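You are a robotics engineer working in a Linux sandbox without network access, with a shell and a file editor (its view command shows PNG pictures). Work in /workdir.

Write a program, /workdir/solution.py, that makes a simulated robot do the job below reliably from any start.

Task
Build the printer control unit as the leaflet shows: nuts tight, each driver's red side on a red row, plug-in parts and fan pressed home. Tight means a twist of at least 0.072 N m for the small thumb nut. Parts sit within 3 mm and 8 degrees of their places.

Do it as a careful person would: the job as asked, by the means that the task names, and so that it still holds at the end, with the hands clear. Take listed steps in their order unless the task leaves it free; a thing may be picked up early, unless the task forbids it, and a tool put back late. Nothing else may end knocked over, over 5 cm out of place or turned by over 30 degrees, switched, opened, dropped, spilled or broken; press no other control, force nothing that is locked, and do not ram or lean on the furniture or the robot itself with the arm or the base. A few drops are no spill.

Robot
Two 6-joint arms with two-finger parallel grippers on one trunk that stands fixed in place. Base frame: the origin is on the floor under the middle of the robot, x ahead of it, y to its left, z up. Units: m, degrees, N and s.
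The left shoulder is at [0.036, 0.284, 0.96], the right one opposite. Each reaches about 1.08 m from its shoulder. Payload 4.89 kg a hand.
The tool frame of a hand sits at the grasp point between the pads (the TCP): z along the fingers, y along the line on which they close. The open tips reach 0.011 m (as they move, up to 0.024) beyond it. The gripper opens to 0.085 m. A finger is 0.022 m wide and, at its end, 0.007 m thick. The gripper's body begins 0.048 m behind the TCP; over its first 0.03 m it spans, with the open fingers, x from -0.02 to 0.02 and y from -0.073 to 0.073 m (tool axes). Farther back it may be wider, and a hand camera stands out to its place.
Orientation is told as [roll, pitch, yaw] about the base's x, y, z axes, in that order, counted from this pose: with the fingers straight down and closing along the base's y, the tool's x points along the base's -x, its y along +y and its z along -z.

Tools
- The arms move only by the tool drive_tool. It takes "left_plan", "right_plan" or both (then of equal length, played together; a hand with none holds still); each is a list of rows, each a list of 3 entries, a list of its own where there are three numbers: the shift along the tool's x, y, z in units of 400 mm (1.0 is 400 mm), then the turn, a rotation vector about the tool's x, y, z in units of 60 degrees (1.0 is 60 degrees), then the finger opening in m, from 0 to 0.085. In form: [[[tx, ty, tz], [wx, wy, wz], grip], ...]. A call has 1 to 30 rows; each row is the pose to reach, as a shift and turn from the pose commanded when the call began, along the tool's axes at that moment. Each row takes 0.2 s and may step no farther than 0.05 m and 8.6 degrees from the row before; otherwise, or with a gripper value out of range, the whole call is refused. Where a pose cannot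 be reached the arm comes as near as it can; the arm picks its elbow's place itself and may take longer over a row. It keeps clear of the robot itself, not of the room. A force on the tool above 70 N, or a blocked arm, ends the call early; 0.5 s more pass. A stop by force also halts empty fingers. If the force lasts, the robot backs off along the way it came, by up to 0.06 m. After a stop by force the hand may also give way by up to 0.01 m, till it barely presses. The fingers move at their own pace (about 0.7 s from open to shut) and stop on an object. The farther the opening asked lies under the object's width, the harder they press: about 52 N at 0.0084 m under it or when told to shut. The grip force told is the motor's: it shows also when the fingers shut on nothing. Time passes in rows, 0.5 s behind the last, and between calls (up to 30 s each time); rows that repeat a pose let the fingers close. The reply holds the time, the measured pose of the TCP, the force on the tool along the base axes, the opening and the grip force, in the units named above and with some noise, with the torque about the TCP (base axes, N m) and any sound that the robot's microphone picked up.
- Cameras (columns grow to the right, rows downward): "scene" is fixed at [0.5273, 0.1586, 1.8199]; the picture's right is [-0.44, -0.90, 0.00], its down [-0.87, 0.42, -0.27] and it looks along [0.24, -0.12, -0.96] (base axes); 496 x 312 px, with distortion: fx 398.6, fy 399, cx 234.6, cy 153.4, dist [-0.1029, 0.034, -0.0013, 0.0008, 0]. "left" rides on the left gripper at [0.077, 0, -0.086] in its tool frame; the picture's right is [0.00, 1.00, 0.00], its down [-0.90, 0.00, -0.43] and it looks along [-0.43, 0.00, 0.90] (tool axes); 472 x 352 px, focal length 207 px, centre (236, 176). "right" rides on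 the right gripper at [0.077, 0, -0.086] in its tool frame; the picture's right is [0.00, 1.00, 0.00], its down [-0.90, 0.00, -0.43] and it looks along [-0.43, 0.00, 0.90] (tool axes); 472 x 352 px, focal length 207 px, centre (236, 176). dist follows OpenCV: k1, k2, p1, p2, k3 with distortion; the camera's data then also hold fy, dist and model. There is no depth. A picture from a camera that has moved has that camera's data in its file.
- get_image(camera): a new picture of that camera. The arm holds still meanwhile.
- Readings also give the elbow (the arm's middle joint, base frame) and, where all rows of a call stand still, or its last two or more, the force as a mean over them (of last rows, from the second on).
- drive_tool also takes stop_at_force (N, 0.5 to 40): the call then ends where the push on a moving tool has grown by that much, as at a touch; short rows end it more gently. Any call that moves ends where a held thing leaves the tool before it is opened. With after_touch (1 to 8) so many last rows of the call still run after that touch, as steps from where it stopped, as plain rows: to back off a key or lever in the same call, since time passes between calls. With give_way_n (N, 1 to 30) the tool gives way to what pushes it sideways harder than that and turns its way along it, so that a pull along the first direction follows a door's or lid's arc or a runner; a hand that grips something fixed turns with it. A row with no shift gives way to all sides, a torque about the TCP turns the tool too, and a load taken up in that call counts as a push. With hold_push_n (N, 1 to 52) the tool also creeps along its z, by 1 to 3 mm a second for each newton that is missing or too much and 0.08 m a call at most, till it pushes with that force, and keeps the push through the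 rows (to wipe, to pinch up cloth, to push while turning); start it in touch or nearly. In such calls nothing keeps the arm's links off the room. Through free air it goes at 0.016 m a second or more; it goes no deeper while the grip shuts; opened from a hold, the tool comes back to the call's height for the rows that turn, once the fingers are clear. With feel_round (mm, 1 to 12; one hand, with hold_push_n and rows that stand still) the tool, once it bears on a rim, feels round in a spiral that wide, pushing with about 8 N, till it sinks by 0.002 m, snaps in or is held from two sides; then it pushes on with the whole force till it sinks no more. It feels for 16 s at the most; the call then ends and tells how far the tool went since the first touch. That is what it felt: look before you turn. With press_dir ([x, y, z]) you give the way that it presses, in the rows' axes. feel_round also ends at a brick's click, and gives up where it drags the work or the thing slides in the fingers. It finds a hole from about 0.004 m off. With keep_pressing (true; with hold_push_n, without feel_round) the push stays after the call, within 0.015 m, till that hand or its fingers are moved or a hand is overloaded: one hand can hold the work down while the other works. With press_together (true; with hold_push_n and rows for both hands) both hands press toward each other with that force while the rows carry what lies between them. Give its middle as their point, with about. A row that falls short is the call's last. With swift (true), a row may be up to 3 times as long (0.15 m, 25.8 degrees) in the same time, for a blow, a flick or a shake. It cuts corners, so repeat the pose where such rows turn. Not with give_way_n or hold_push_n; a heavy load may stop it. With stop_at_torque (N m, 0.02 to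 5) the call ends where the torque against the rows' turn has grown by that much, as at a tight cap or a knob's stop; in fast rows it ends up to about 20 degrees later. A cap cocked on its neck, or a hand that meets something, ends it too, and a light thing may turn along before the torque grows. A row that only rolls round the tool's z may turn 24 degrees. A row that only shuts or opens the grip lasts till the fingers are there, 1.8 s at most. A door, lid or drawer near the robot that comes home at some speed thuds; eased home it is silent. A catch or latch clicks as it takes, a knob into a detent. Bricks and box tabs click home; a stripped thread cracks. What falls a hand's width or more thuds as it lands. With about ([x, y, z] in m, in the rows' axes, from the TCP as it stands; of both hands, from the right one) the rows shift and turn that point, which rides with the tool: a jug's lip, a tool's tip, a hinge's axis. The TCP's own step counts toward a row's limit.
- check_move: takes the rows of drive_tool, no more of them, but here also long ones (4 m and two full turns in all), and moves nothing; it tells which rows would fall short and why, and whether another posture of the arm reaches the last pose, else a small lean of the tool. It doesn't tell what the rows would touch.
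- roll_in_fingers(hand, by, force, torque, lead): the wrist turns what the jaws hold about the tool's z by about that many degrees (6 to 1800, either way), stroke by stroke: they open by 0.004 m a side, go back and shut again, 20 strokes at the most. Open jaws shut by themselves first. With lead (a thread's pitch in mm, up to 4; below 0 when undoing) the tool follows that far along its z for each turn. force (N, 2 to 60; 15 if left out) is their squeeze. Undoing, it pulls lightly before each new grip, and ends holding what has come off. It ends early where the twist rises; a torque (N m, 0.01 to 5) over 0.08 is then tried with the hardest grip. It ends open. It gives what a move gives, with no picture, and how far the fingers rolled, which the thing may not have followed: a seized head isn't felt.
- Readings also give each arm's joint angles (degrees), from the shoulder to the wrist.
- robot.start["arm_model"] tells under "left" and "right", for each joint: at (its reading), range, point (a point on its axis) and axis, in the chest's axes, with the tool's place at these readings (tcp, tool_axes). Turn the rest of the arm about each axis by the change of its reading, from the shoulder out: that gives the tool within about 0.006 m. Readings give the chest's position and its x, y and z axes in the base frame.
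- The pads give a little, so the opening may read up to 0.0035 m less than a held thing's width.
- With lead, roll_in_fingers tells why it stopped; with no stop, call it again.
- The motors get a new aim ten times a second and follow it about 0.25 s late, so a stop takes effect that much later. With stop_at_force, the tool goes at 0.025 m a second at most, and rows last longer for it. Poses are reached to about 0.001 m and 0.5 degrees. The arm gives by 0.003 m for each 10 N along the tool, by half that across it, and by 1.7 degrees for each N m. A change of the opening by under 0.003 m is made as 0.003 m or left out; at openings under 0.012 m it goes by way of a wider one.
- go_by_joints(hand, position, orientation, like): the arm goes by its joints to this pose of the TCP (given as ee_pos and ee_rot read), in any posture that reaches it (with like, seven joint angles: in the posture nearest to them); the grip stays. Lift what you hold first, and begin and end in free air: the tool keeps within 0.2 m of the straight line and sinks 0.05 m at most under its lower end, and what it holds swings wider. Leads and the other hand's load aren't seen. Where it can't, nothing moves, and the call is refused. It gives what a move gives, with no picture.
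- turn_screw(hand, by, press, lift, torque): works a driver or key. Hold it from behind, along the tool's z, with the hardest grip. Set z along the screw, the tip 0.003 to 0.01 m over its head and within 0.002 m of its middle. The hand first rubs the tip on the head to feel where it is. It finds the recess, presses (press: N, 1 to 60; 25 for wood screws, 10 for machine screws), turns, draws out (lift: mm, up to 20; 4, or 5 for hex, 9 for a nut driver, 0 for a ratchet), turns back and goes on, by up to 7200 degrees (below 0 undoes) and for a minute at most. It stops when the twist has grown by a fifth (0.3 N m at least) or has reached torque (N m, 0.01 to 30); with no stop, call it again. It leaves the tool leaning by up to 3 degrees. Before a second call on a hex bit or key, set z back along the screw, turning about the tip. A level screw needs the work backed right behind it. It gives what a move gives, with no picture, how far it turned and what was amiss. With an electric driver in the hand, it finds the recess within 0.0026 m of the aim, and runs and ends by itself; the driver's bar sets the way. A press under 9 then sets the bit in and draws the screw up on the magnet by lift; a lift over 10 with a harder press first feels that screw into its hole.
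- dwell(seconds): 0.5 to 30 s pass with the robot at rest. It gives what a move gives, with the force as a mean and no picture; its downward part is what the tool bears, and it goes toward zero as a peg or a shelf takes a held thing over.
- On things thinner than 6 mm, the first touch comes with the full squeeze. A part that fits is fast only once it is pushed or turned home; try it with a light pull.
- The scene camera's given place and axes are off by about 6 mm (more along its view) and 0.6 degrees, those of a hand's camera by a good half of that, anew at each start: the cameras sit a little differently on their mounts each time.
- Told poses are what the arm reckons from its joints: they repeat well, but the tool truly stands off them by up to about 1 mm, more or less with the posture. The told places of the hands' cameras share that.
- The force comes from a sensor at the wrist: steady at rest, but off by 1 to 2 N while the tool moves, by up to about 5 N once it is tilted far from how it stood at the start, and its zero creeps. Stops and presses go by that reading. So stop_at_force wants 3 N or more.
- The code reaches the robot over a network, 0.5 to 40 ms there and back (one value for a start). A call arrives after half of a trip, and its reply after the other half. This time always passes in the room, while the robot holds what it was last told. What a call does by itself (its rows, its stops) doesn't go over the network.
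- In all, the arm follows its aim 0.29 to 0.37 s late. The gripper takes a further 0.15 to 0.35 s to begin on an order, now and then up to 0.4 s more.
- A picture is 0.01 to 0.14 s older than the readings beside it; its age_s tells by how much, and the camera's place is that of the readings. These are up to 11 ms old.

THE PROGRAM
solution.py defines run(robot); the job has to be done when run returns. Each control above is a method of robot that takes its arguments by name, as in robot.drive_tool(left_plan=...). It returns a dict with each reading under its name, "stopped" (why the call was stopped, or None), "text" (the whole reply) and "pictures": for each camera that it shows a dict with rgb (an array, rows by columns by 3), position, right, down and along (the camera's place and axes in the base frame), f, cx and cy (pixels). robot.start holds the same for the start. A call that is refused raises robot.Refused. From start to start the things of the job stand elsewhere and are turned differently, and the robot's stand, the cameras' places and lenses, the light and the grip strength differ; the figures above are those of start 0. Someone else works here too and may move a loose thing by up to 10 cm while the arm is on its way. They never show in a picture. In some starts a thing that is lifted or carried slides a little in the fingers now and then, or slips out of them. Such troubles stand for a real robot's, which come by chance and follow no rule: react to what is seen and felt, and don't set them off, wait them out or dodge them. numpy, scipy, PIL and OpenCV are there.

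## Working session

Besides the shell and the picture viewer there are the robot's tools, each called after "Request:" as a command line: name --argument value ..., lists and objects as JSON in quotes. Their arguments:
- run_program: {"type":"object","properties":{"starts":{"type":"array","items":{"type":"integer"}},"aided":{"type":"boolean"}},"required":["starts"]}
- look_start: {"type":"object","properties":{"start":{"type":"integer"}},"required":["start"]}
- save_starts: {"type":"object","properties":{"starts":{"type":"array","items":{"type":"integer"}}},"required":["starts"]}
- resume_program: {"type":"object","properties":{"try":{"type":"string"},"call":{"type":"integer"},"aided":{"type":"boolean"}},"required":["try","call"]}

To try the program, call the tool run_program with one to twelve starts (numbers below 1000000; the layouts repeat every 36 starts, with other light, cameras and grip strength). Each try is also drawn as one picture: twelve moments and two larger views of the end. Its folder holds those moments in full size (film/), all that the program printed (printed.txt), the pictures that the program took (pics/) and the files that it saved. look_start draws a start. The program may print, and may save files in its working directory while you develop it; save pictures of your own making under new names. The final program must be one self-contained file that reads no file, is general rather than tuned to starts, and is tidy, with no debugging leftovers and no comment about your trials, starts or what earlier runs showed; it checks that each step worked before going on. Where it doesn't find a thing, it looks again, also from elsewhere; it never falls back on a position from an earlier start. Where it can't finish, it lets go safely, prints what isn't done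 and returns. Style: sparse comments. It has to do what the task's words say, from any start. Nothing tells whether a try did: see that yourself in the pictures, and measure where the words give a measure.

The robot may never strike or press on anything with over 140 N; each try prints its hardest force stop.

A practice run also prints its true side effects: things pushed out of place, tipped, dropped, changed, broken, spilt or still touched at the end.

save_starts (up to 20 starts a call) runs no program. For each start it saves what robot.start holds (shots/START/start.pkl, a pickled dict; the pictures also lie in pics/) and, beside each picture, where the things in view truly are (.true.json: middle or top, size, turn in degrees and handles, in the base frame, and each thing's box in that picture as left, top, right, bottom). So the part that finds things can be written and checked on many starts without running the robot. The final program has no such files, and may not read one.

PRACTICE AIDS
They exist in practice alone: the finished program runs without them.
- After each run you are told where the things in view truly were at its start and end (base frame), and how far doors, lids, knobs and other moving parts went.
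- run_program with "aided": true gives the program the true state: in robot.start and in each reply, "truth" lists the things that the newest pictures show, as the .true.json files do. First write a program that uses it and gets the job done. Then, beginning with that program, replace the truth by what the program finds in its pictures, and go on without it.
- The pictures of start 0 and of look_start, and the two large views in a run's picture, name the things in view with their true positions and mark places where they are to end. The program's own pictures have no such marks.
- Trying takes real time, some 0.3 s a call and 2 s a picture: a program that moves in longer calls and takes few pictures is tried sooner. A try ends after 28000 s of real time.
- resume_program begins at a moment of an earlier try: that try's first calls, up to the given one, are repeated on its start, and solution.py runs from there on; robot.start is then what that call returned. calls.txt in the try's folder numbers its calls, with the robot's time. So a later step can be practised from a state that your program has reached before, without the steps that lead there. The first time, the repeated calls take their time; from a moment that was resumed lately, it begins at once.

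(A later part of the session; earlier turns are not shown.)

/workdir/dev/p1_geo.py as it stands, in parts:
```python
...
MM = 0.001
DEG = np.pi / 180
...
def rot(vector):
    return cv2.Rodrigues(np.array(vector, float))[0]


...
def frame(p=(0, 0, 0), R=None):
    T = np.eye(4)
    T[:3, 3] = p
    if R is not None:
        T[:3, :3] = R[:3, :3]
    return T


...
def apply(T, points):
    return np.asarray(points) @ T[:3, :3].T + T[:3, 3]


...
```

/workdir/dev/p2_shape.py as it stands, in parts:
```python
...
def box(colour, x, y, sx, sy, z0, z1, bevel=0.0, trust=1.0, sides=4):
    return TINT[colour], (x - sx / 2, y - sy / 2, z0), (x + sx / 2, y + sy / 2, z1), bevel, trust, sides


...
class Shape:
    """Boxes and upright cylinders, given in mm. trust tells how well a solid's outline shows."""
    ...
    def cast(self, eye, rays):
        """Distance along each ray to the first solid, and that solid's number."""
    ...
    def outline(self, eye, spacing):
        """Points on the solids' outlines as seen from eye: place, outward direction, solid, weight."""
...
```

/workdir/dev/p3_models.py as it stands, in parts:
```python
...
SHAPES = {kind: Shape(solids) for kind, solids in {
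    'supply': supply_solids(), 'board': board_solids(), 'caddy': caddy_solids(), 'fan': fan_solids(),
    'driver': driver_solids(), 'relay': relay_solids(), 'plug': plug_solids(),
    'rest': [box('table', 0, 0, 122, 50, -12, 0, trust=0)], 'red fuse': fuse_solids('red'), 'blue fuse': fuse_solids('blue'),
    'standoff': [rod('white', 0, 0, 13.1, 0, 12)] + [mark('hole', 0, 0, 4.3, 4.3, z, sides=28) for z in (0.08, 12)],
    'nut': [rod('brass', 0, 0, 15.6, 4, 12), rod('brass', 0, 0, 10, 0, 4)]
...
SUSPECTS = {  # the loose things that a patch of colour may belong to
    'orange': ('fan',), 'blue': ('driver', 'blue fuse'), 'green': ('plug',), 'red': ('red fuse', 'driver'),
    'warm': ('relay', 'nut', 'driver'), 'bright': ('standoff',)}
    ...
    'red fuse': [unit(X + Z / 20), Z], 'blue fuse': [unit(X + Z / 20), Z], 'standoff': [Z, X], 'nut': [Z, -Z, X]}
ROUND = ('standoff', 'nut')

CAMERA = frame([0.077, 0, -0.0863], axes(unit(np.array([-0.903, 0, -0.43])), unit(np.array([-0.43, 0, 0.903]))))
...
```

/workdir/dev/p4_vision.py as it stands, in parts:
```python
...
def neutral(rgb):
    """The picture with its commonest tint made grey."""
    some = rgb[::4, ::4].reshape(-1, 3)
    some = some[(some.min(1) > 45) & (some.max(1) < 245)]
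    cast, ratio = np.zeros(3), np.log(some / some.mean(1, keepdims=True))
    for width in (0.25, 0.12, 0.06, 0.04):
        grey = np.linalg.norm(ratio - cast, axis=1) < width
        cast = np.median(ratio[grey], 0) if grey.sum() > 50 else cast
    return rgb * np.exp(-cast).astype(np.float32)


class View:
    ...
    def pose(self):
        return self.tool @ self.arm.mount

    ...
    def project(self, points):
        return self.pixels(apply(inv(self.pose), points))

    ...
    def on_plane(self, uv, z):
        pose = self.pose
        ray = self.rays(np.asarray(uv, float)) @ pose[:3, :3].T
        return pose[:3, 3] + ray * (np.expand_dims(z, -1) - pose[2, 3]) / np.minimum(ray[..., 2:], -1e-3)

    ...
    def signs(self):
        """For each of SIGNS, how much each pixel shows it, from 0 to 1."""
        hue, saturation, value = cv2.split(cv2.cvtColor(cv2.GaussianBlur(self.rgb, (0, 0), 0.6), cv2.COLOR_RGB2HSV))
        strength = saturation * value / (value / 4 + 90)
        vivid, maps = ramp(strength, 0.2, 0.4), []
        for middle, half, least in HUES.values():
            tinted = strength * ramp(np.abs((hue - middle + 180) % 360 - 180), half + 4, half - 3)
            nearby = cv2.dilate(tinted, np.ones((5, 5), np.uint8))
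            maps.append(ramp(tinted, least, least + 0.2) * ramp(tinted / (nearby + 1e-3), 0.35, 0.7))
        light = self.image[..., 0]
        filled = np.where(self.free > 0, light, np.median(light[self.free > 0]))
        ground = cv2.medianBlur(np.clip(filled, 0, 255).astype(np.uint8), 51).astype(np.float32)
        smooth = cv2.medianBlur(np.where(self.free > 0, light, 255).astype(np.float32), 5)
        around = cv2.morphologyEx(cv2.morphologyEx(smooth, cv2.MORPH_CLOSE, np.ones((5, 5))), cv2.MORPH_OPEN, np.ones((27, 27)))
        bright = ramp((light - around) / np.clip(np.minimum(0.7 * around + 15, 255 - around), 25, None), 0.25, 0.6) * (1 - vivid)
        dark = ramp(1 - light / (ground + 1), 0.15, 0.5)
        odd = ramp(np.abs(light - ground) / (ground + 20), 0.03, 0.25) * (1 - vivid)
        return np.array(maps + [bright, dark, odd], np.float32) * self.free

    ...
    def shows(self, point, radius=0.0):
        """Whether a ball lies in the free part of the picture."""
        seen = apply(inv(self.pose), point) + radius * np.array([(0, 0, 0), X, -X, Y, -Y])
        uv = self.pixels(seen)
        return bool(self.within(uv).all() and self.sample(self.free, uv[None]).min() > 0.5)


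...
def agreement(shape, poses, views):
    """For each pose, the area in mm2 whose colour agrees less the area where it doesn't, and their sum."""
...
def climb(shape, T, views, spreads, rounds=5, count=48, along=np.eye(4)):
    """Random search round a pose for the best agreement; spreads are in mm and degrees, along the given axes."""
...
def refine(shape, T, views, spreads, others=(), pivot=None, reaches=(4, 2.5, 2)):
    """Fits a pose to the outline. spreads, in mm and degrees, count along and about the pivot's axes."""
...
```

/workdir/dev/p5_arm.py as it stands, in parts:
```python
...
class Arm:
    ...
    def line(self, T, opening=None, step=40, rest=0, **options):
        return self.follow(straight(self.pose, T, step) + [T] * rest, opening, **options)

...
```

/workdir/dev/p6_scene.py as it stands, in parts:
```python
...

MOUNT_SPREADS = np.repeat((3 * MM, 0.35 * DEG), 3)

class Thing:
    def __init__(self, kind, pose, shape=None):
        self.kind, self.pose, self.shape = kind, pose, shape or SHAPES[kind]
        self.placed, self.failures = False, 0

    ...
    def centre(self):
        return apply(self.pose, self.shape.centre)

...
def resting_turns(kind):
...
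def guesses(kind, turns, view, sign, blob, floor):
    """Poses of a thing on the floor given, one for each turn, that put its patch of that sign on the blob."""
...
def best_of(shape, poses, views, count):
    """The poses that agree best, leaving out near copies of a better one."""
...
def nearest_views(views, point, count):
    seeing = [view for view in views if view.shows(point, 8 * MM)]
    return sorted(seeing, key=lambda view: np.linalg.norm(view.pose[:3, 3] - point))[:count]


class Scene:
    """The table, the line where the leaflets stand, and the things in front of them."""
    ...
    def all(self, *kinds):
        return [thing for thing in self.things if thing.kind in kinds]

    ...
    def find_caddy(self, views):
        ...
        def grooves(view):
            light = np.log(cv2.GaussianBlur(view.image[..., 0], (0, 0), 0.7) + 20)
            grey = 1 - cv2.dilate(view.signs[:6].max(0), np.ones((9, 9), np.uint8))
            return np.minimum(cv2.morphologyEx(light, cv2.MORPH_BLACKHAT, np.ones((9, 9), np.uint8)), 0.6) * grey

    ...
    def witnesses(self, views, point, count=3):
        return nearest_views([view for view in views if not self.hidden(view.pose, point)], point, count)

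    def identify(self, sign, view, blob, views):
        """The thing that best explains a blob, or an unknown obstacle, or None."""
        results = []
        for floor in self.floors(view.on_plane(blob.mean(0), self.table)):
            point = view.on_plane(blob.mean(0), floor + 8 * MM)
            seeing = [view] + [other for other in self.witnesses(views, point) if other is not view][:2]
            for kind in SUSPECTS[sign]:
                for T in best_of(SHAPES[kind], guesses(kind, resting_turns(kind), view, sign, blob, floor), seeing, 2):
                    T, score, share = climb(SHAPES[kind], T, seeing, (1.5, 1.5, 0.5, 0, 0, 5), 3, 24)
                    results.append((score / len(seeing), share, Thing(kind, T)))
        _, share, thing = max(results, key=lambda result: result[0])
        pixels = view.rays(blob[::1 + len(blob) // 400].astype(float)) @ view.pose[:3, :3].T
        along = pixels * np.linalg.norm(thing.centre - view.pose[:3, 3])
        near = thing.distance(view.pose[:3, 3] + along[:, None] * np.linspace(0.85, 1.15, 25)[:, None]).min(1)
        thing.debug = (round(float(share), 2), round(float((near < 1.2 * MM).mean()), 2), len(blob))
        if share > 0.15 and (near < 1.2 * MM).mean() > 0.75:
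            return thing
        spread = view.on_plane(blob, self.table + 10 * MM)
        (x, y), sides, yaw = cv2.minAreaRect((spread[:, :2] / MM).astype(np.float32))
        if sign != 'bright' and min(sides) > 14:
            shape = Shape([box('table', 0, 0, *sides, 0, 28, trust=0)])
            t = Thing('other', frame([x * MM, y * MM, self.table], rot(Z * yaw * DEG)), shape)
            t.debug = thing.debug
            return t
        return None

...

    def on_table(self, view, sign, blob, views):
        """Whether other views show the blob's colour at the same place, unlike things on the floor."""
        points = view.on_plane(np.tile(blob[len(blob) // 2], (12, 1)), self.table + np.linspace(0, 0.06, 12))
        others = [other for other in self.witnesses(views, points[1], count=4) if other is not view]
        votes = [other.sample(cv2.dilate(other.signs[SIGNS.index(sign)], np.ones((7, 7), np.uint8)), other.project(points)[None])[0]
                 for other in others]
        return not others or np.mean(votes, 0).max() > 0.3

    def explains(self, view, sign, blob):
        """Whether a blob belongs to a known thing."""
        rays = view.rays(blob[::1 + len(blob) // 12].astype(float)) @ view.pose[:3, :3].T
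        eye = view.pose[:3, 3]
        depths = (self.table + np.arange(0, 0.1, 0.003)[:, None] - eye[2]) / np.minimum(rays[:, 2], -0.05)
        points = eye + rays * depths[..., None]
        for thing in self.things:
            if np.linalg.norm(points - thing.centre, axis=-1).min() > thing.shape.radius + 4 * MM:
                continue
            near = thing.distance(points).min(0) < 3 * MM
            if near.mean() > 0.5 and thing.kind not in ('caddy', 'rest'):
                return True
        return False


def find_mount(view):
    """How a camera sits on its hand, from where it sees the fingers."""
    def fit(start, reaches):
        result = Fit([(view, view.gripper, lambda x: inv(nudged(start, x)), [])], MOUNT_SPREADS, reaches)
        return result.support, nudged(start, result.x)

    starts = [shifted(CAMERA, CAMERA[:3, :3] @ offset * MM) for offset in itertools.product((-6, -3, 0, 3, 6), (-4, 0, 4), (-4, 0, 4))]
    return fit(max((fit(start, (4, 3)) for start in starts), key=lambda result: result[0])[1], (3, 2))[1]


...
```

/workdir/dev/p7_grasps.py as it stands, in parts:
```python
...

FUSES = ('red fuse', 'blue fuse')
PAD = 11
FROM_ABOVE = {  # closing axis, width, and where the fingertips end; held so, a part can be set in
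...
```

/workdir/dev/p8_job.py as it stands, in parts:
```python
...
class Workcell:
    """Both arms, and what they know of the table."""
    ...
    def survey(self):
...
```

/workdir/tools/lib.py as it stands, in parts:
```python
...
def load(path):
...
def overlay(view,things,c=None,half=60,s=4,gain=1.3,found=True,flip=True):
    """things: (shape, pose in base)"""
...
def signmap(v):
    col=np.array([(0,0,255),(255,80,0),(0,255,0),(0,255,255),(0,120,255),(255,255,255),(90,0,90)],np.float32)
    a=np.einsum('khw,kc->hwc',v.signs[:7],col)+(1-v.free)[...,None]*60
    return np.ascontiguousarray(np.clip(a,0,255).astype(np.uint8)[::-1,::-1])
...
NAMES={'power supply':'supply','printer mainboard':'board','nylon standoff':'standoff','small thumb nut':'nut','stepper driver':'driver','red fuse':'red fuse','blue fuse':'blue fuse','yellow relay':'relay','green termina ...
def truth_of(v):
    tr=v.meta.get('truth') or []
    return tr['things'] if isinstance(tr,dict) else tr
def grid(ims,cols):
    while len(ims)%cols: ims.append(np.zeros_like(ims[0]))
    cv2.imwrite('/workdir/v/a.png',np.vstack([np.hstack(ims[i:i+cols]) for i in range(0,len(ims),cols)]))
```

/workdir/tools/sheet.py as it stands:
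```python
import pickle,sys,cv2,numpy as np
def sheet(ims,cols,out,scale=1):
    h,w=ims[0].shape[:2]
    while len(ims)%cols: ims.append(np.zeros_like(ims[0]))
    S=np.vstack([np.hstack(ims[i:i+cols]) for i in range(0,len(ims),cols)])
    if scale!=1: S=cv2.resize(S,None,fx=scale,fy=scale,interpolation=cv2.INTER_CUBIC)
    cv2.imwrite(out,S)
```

View /workdir/v/a.png

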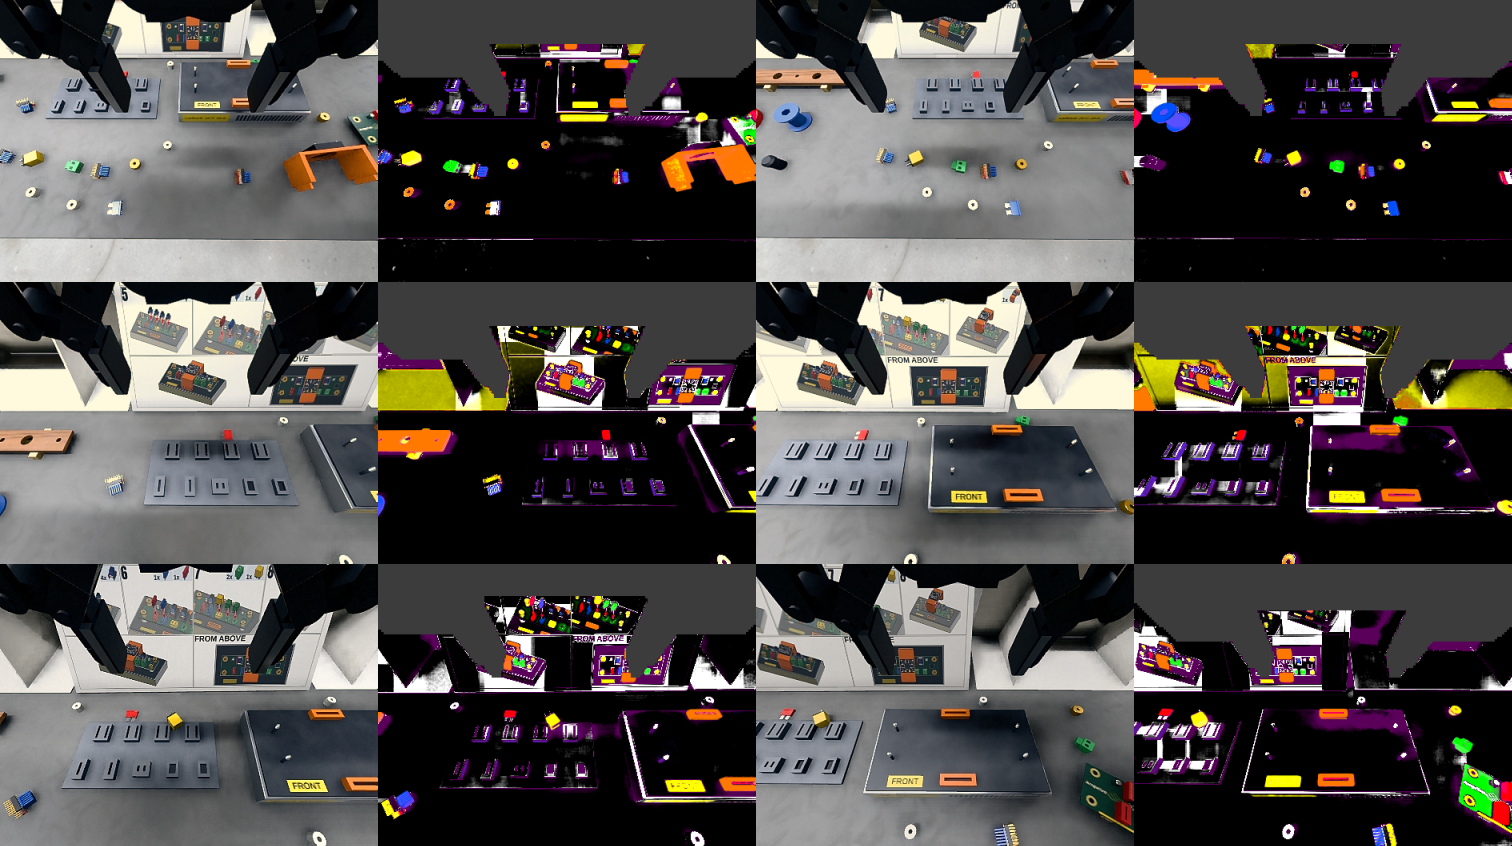

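```bash
cd /workdir && python3 - <<'E'
p='/workdir/dev/p4_vision.py'; s=open(p).read()
s=s.replace('''    return rgb * np.exp(-cast).astype(np.float32)
''','''    return np.minimum(rgb * np.exp(cast.max() - cast).astype(np.float32), 255)


def streak(degrees, half=18):
    end = np.round(half * np.array([np.cos(degrees * DEG), np.sin(degrees * DEG)])).astype(int)
    return cv2.line(np.zeros((2 * half + 1,) * 2, np.uint8), (half - end).tolist(), (half + end).tolist(), 1)
''')
s=s.replace('''        smooth = cv2.medianBlur(np.where(self.free > 0, light, 255).astype(np.float32), 5)
        around = cv2.morphologyEx(cv2.morphologyEx(smooth, cv2.MORPH_CLOSE, np.ones((5, 5))), cv2.MORPH_OPEN, np.ones((27, 27)))
''','''        smooth = cv2.medianBlur(light.astype(np.uint8), 3)
        around = np.max([cv2.morphologyEx(smooth, cv2.MORPH_OPEN, streak(a)) for a in range(0, 180, 15)], 0).astype(np.float32)
''').replace("0.25, 0.6) * (1 - vivid)","0.12, 0.45) * (1 - vivid)")
open(p,'w').write(s)

p='/workdir/dev/p6_scene.py'; s=open(p).read()
a=s.index('    def identify('); b=s.index('    def on_table(')
s=s[:a]+'''    def weigh(self, kind, T, views, leaning):
        """A thing fitted to the views by colour and then by outline."""
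        shape, give = SHAPES[kind], np.array((2, 2, 3, 12, 12, 6) if leaning else (2, 2, 0.3, 1, 1, 6))
        T = climb(shape, T, views, give * 0.8, 5 if leaning else 3, 48 if leaning else 24)[0]
        near = [thing.solid for thing in self.things if thing.distance(apply(T, shape.centre)) < 0.04]
        fit = refine(shape, T, views, give, near, reaches=(2.5, 2))
        (score,), (area,) = agreement(shape, fit.pose[None], views)
        thing = Thing(kind, fit.pose)
        thing.views, thing.share, thing.quality = views, score / max(area, 1), fit.quality
        thing.merit = (score + 2 * (fit.support - fit.length / 2)) / len(views)
        return thing

    def identify(self, sign, view, blob, views):
        """The thing that best explains a blob, or an unknown obstacle, or None."""
        found, floors = [], self.floors(view.on_plane(blob.mean(0), self.table + 8 * MM))
        for floor in floors:
            point = view.on_plane(blob.mean(0), floor + 8 * MM)
            seeing = [view] + [other for other in self.witnesses(views, point) if other is not view][:2]
            for kind in SUSPECTS[sign]:
                poses = guesses(kind, resting_turns(kind), view, sign, blob, floor)
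                poses = poses[(poses[:, 2, 2] < 0.9) | (floor > self.table) | (kind not in FUSES)]
                for T in best_of(SHAPES[kind], poses, seeing, 3):
                    T, score, _ = climb(SHAPES[kind], T, seeing, (1.5, 1.5, 0, 0, 0, 5), 2, 20)
                    found.append((score / len(seeing), kind, T, seeing))
        found.sort(key=lambda entry: -entry[0])
        found = [self.weigh(kind, T, seeing, leaning) for score, kind, T, seeing in found[:3] if score > 0
                 for leaning in {False, len(floors) > 1}]
        thing = max(found, key=lambda thing: thing.merit, default=None)
        DEBUG.append((sign, len(blob), found, thing and self.accounts(thing, view, blob, 1.2)))
        if thing and thing.share > 0.1 and thing.quality > 0.3 and self.accounts(thing, view, blob, 1.2) > 0.75:
            return thing
        spread = view.on_plane(blob, self.table + 10 * MM)
        (x, y), sides, yaw = cv2.minAreaRect((spread[:, :2] / MM).astype(np.float32))
        if sign != 'bright' and min(sides) > 14 and len(floors) == 1:
            shape = Shape([box('table', 0, 0, *sides, 0, 28, trust=0)])
            return Thing('other', frame([x * MM, y * MM, self.table], rot(Z * yaw * DEG)), shape)
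        return None

    @staticmethod
    def accounts(thing, view, blob, slack):
        """The share of a blob's pixels that look at a thing, or past it by less than slack mm."""
        eye, radius = view.pose[:3, 3], thing.shape.radius + slack * MM
        rays = view.rays(blob[::1 + len(blob) // 40].astype(float)) @ view.pose[:3, :3].T
        nearest = rays @ (thing.centre - eye)
        if np.linalg.norm(eye + rays * nearest[:, None] - thing.centre, axis=1).min() > radius:
            return 0
        depths = nearest[:, None] + np.arange(-radius, radius, 1.5 * slack * MM)
        return (thing.distance(eye + rays[:, None] * depths[..., None]).min(1) < slack * MM).mean()

    def take_in(self, views, earlier=()):
        """Adds what these views show that is not known yet."""
        blobs = [(sign, view, blob) for view in views for sign in SUSPECTS for blob in view.blobs(sign)]
        blobs = [(sign, view, blob, view.on_plane(blob.mean(0), self.table + 6 * MM)) for sign, view, blob in blobs]
        blobs.sort(key=lambda b: (list(SUSPECTS).index(b[0]), not b[1].shows(b[3], 12 * MM), -len(b[2])))
        for sign, view, blob, where in blobs:
            distance = np.linalg.norm(view.pose[:3, 3] - where)
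            area = len(blob) * (distance / view.f / MM) ** 2
            inside = self.front - 0.02 < where[0] < self.back - 4 * MM and abs(where[1]) < 0.66
            if not inside or distance > (0.42 if len(views) > 1 else 0.3) or area < 30 or not view.shows(where):
                continue
            if any(self.accounts(thing, view, blob, 3) > 0.5 for thing in self.things if thing.kind not in ('caddy', 'rest')):
                continue
            thing = self.on_table(view, sign, blob, views) and self.identify(sign, view, blob, [*views, *earlier])
            if thing:
                self.things.append(thing)

'''+s[b:]
a=s.index('    def explains('); b=s.index('def find_mount(')
s=s[:a].rstrip()+'\n\n\n'+s[b:]
s=s.replace("MOUNT_SPREADS = np","DEBUG = []\nMOUNT_SPREADS = np")
s=s.replace("self.placed, self.failures = False, 0","self.placed, self.failures, self.views = False, 0, []")
open(p,'w').write(s)
p='/workdir/dev/p3_models.py'; s=open(p).read()
s=s.replace("ROUND = ('standoff', 'nut')","ROUND, FUSES = ('standoff', 'nut'), ('red fuse', 'blue fuse')")
open(p,'w').write(s)
p='/workdir/dev/p7_grasps.py'; s=open(p).read()
s=s.replace("FUSES = ('red fuse', 'blue fuse')\n","")
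open(p,'w').write(s)
E
cat >> tools/lib.py <<'E'
def offline(path):
    arms,views,truth=load(path); w=Workcell.__new__(Workcell); w.arms=list(arms.values()); w.scene=Scene(); w.sweep=lambda:views[:12]
    for a in w.arms: a.mount=CAMERA
    w.survey(); return w,views,truth
def truth_in(views):
    out=[]
    for v in views:
        for t in truth_of(v):
            if not any(u['name']==t['name'] and u['centre']==t['centre'] for u in out): out.append(t)
    return out
def tilt(T): return np.degrees(np.arccos(np.clip(T[2,2],-1,1)))
def desc(t): return f"{t.kind}@{t.centre.round(3)} tilt {tilt(t.pose):.0f}"+(f" m{t.merit:.0f} s{t.share:.2f} q{t.quality:.2f} n{len(t.views)}" if hasattr(t,'merit') else '')
E
cat > /tmp/t6.py <<'E'
exec(open('/workdir/tools/lib.py').read())
for s in map(int,sys.argv[1:]):
    t0=time.time(); w,views,truth=offline(glob.glob(f'/workdir/runs/008_start{s}/log.pkl')[0]); sc=w.scene
    print(s,'t %.1f'%(time.time()-t0),{k:len(sc.all(k)) for k in list(SHAPES)+['other'] if len(sc.all(k))!={'nut':4,'standoff':4,'driver':4,'plug':2}.get(k,1)})
    for u in truth:
        k=NAMES.get(u['name'])
        if not k: continue
        d=[np.linalg.norm(th.centre-u['centre'])*1000 for th in sc.all(k)]
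        if not d or min(d)>4: print('   miss',k,u['centre'],np.round(min(d+[999])))
    for th in sc.things:
        if (th.kind!='other' or abs(th.centre[1])<0.4) and len(sc.all(th.kind))>{'nut':4,'standoff':4,'driver':4,'plug':2}.get(th.kind,1) and not any(NAMES.get(u['name'])==th.kind and np.linalg.norm(th.centre-u['centre'])<0.004 for u in truth): print('   extra',desc(th))
E
(python3 /tmp/t6.py 0 1 2 3 4 5 > /tmp/o1 2>&1 & python3 /tmp/t6.py 6 7 8 9 10 11 > /tmp/o2 2>&1; wait; cat /tmp/o1 /tmp/o2)
```

```text
0 t 8.8 {'caddy': 0, 'relay': 2, 'other': 3}
   miss red fuse [0.859, 0.165, 0.737] 5.0
   extra relay@[0.726 0.611 0.737] tilt 90 m371 s0.80 q0.39 n1
1 t 10.7 {'relay': 2, 'other': 4}
   extra relay@[0.726 0.611 0.737] tilt 90 m387 s0.83 q0.40 n1
2 t 10.1 {'caddy': 0, 'relay': 2, 'other': 11}
   extra other@[0.886 0.308 0.745] tilt 0
   extra other@[0.887 0.264 0.745] tilt 0
   extra other@[0.886 0.22  0.745] tilt 0
   extra other@[0.836 0.323 0.745] tilt 0
   extra other@[0.836 0.295 0.745] tilt 0
   extra other@[0.834 0.255 0.745] tilt 0
   extra other@[0.89  0.182 0.745] tilt 0
   extra other@[0.839 0.169 0.745] tilt 0
   extra relay@[0.726 0.612 0.738] tilt 90 m249 s0.53 q0.45 n1
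3 t 12.9 {'caddy': 0, 'relay': 2, 'other': 3}
   extra relay@[0.726 0.613 0.737] tilt 90 m379 s0.81 q0.44 n1
   extra relay@[0.707 0.171 0.737] tilt 89 m366 s0.82 q0.75 n3
4 t 11.4 {'caddy': 0, 'relay': 3, 'other': 3}
   miss relay [0.912, 0.112, 0.742] 8.0
   extra relay@[0.725 0.508 0.738] tilt 91 m293 s0.70 q0.39 n2
   extra relay@[0.725 0.572 0.737] tilt 91 m353 s0.81 q0.50 n1
   extra relay@[0.906 0.108 0.739] tilt 90 m238 s0.65 q0.40 n3
5 t 7.0 {'driver': 2, 'blue fuse': 2, 'other': 3}
   miss driver [0.962, 0.435, 0.737] 375.0
   miss driver [1.035, 0.313, 0.737] 284.0
   extra blue fuse@[1.032 0.313 0.74 ] tilt 99 m92 s0.48 q0.57 n3
6 t 9.2 {'relay': 2, 'other': 4}
   extra relay@[0.769 0.625 0.737] tilt 89 m322 s0.71 q0.31 n2
   extra relay@[0.991 0.15  0.738] tilt 73 m342 s0.80 q0.63 n3
7 t 8.1 {'driver': 3, 'other': 3}
   miss driver [0.934, 0.435, 0.737] 128.0
8 t 13.3 {'driver': 3, 'relay': 3, 'other': 3}
   miss driver [0.72, 0.006, 0.737] 95.0
   extra relay@[0.724 0.515 0.737] tilt 91 m336 s0.79 q0.32 n2
   extra relay@[0.725 0.572 0.737] tilt 91 m359 s0.85 q0.37 n1
9 t 10.5 {'caddy': 0, 'other': 2}
   miss red fuse [0.863, 0.285, 0.737] 9.0
   miss blue fuse [0.872, 0.379, 0.737] 6.0
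10 t 11.9 {'other': 2}
   miss blue fuse [0.936, 0.436, 0.737] 6.0
11 t 8.6 {'relay': 2, 'other': 3}
   extra relay@[0.777 0.611 0.737] tilt 90 m334 s0.76 q0.35 n2
```

```bash
cd /workdir && sed -i 's/view.signs\[:6\].max(0)/view.signs[:5].max(0)/' dev/p6_scene.py && cat > /tmp/t10.py <<'E'
exec(open('/workdir/tools/lib.py').read())
ims=[]
for s,p in ((5,[0.962,0.435,0.737]),(5,[1.035,0.313,0.737]),(7,[0.934,0.435,0.737]),(8,[0.72,0.006,0.737])):
    DEBUG.clear(); w,views,truth=offline(f'/workdir/runs/008_start{s}/log.pkl'); p=np.array(p)
    print(s,'caddy',len(w.scene.all('caddy')))
    for sign,n,found,acc in DEBUG:
        if found and np.linalg.norm(found[0].centre-p)<0.015: print('  ',sign,n,acc,[desc(t) for t in found])
    for v in (nearest_views(views,p,3)*3)[:3]:
        c=v.project(p); ims.append(overlay(v,[],c=c,half=20,s=5,gain=1))
        m=signmap(v)[::-1,::-1]; o=np.round(c).astype(int); m=cv2.copyMakeBorder(m,20,20,20,20,0)[o[1]:o[1]+40,o[0]:o[0]+40][::-1,::-1]
        ims.append(cv2.resize(m,None,fx=5,fy=5,interpolation=cv2.INTER_NEAREST))
grid(ims,6)
E
python3 /tmp/t10.py
```

```text
5 caddy 1
   blue 102 0.9705882352941176 ['driver@[0.96  0.435 0.738] tilt 80 m30 s0.14 q0.34 n3', 'blue fuse@[0.962 0.43  0.731] tilt 88 m31 s0.17 q0.30 n3', 'blue fuse@[0.961 0.433 0.731] tilt 86 m24 s0.15 q0.28 n3']
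5 caddy 1
   blue 62 1.0 ['driver@[1.034 0.313 0.739] tilt 104 m48 s0.21 q0.34 n3', 'blue fuse@[1.034 0.314 0.731] tilt 88 m48 s0.25 q0.29 n3', 'driver@[1.034 0.313 0.737] tilt 81 m48 s0.21 q0.32 n3']
   blue 62 0.8387096774193549 ['blue fuse@[1.034 0.313 0.737] tilt 86 m80 s0.37 q0.42 n3', 'blue fuse@[1.032 0.313 0.74 ] tilt 99 m92 s0.48 q0.57 n3', 'blue fuse@[1.031 0.311 0.737] tilt 87 m70 s0.34 q0.34 n3', 'blue fuse@[1.033 0.312 0.738] tilt 95 m93 s0.54 q0.45 n3', 'blue fuse@[1.028 0.317 0.737] tilt 87 m73 s0.34 q0.42 n3', 'blue fuse@[1.028 0.318 0.738] tilt 86 m82 s0.43 q0.46 n3']
7 caddy 1
   blue 99 1.0 ['driver@[0.935 0.435 0.737] tilt 104 m1 s-0.00 q0.52 n3']
8 caddy 1
   blue 98 1.0 ['driver@[0.72  0.006 0.737] tilt 105 m12 s0.03 q0.52 n2']
```

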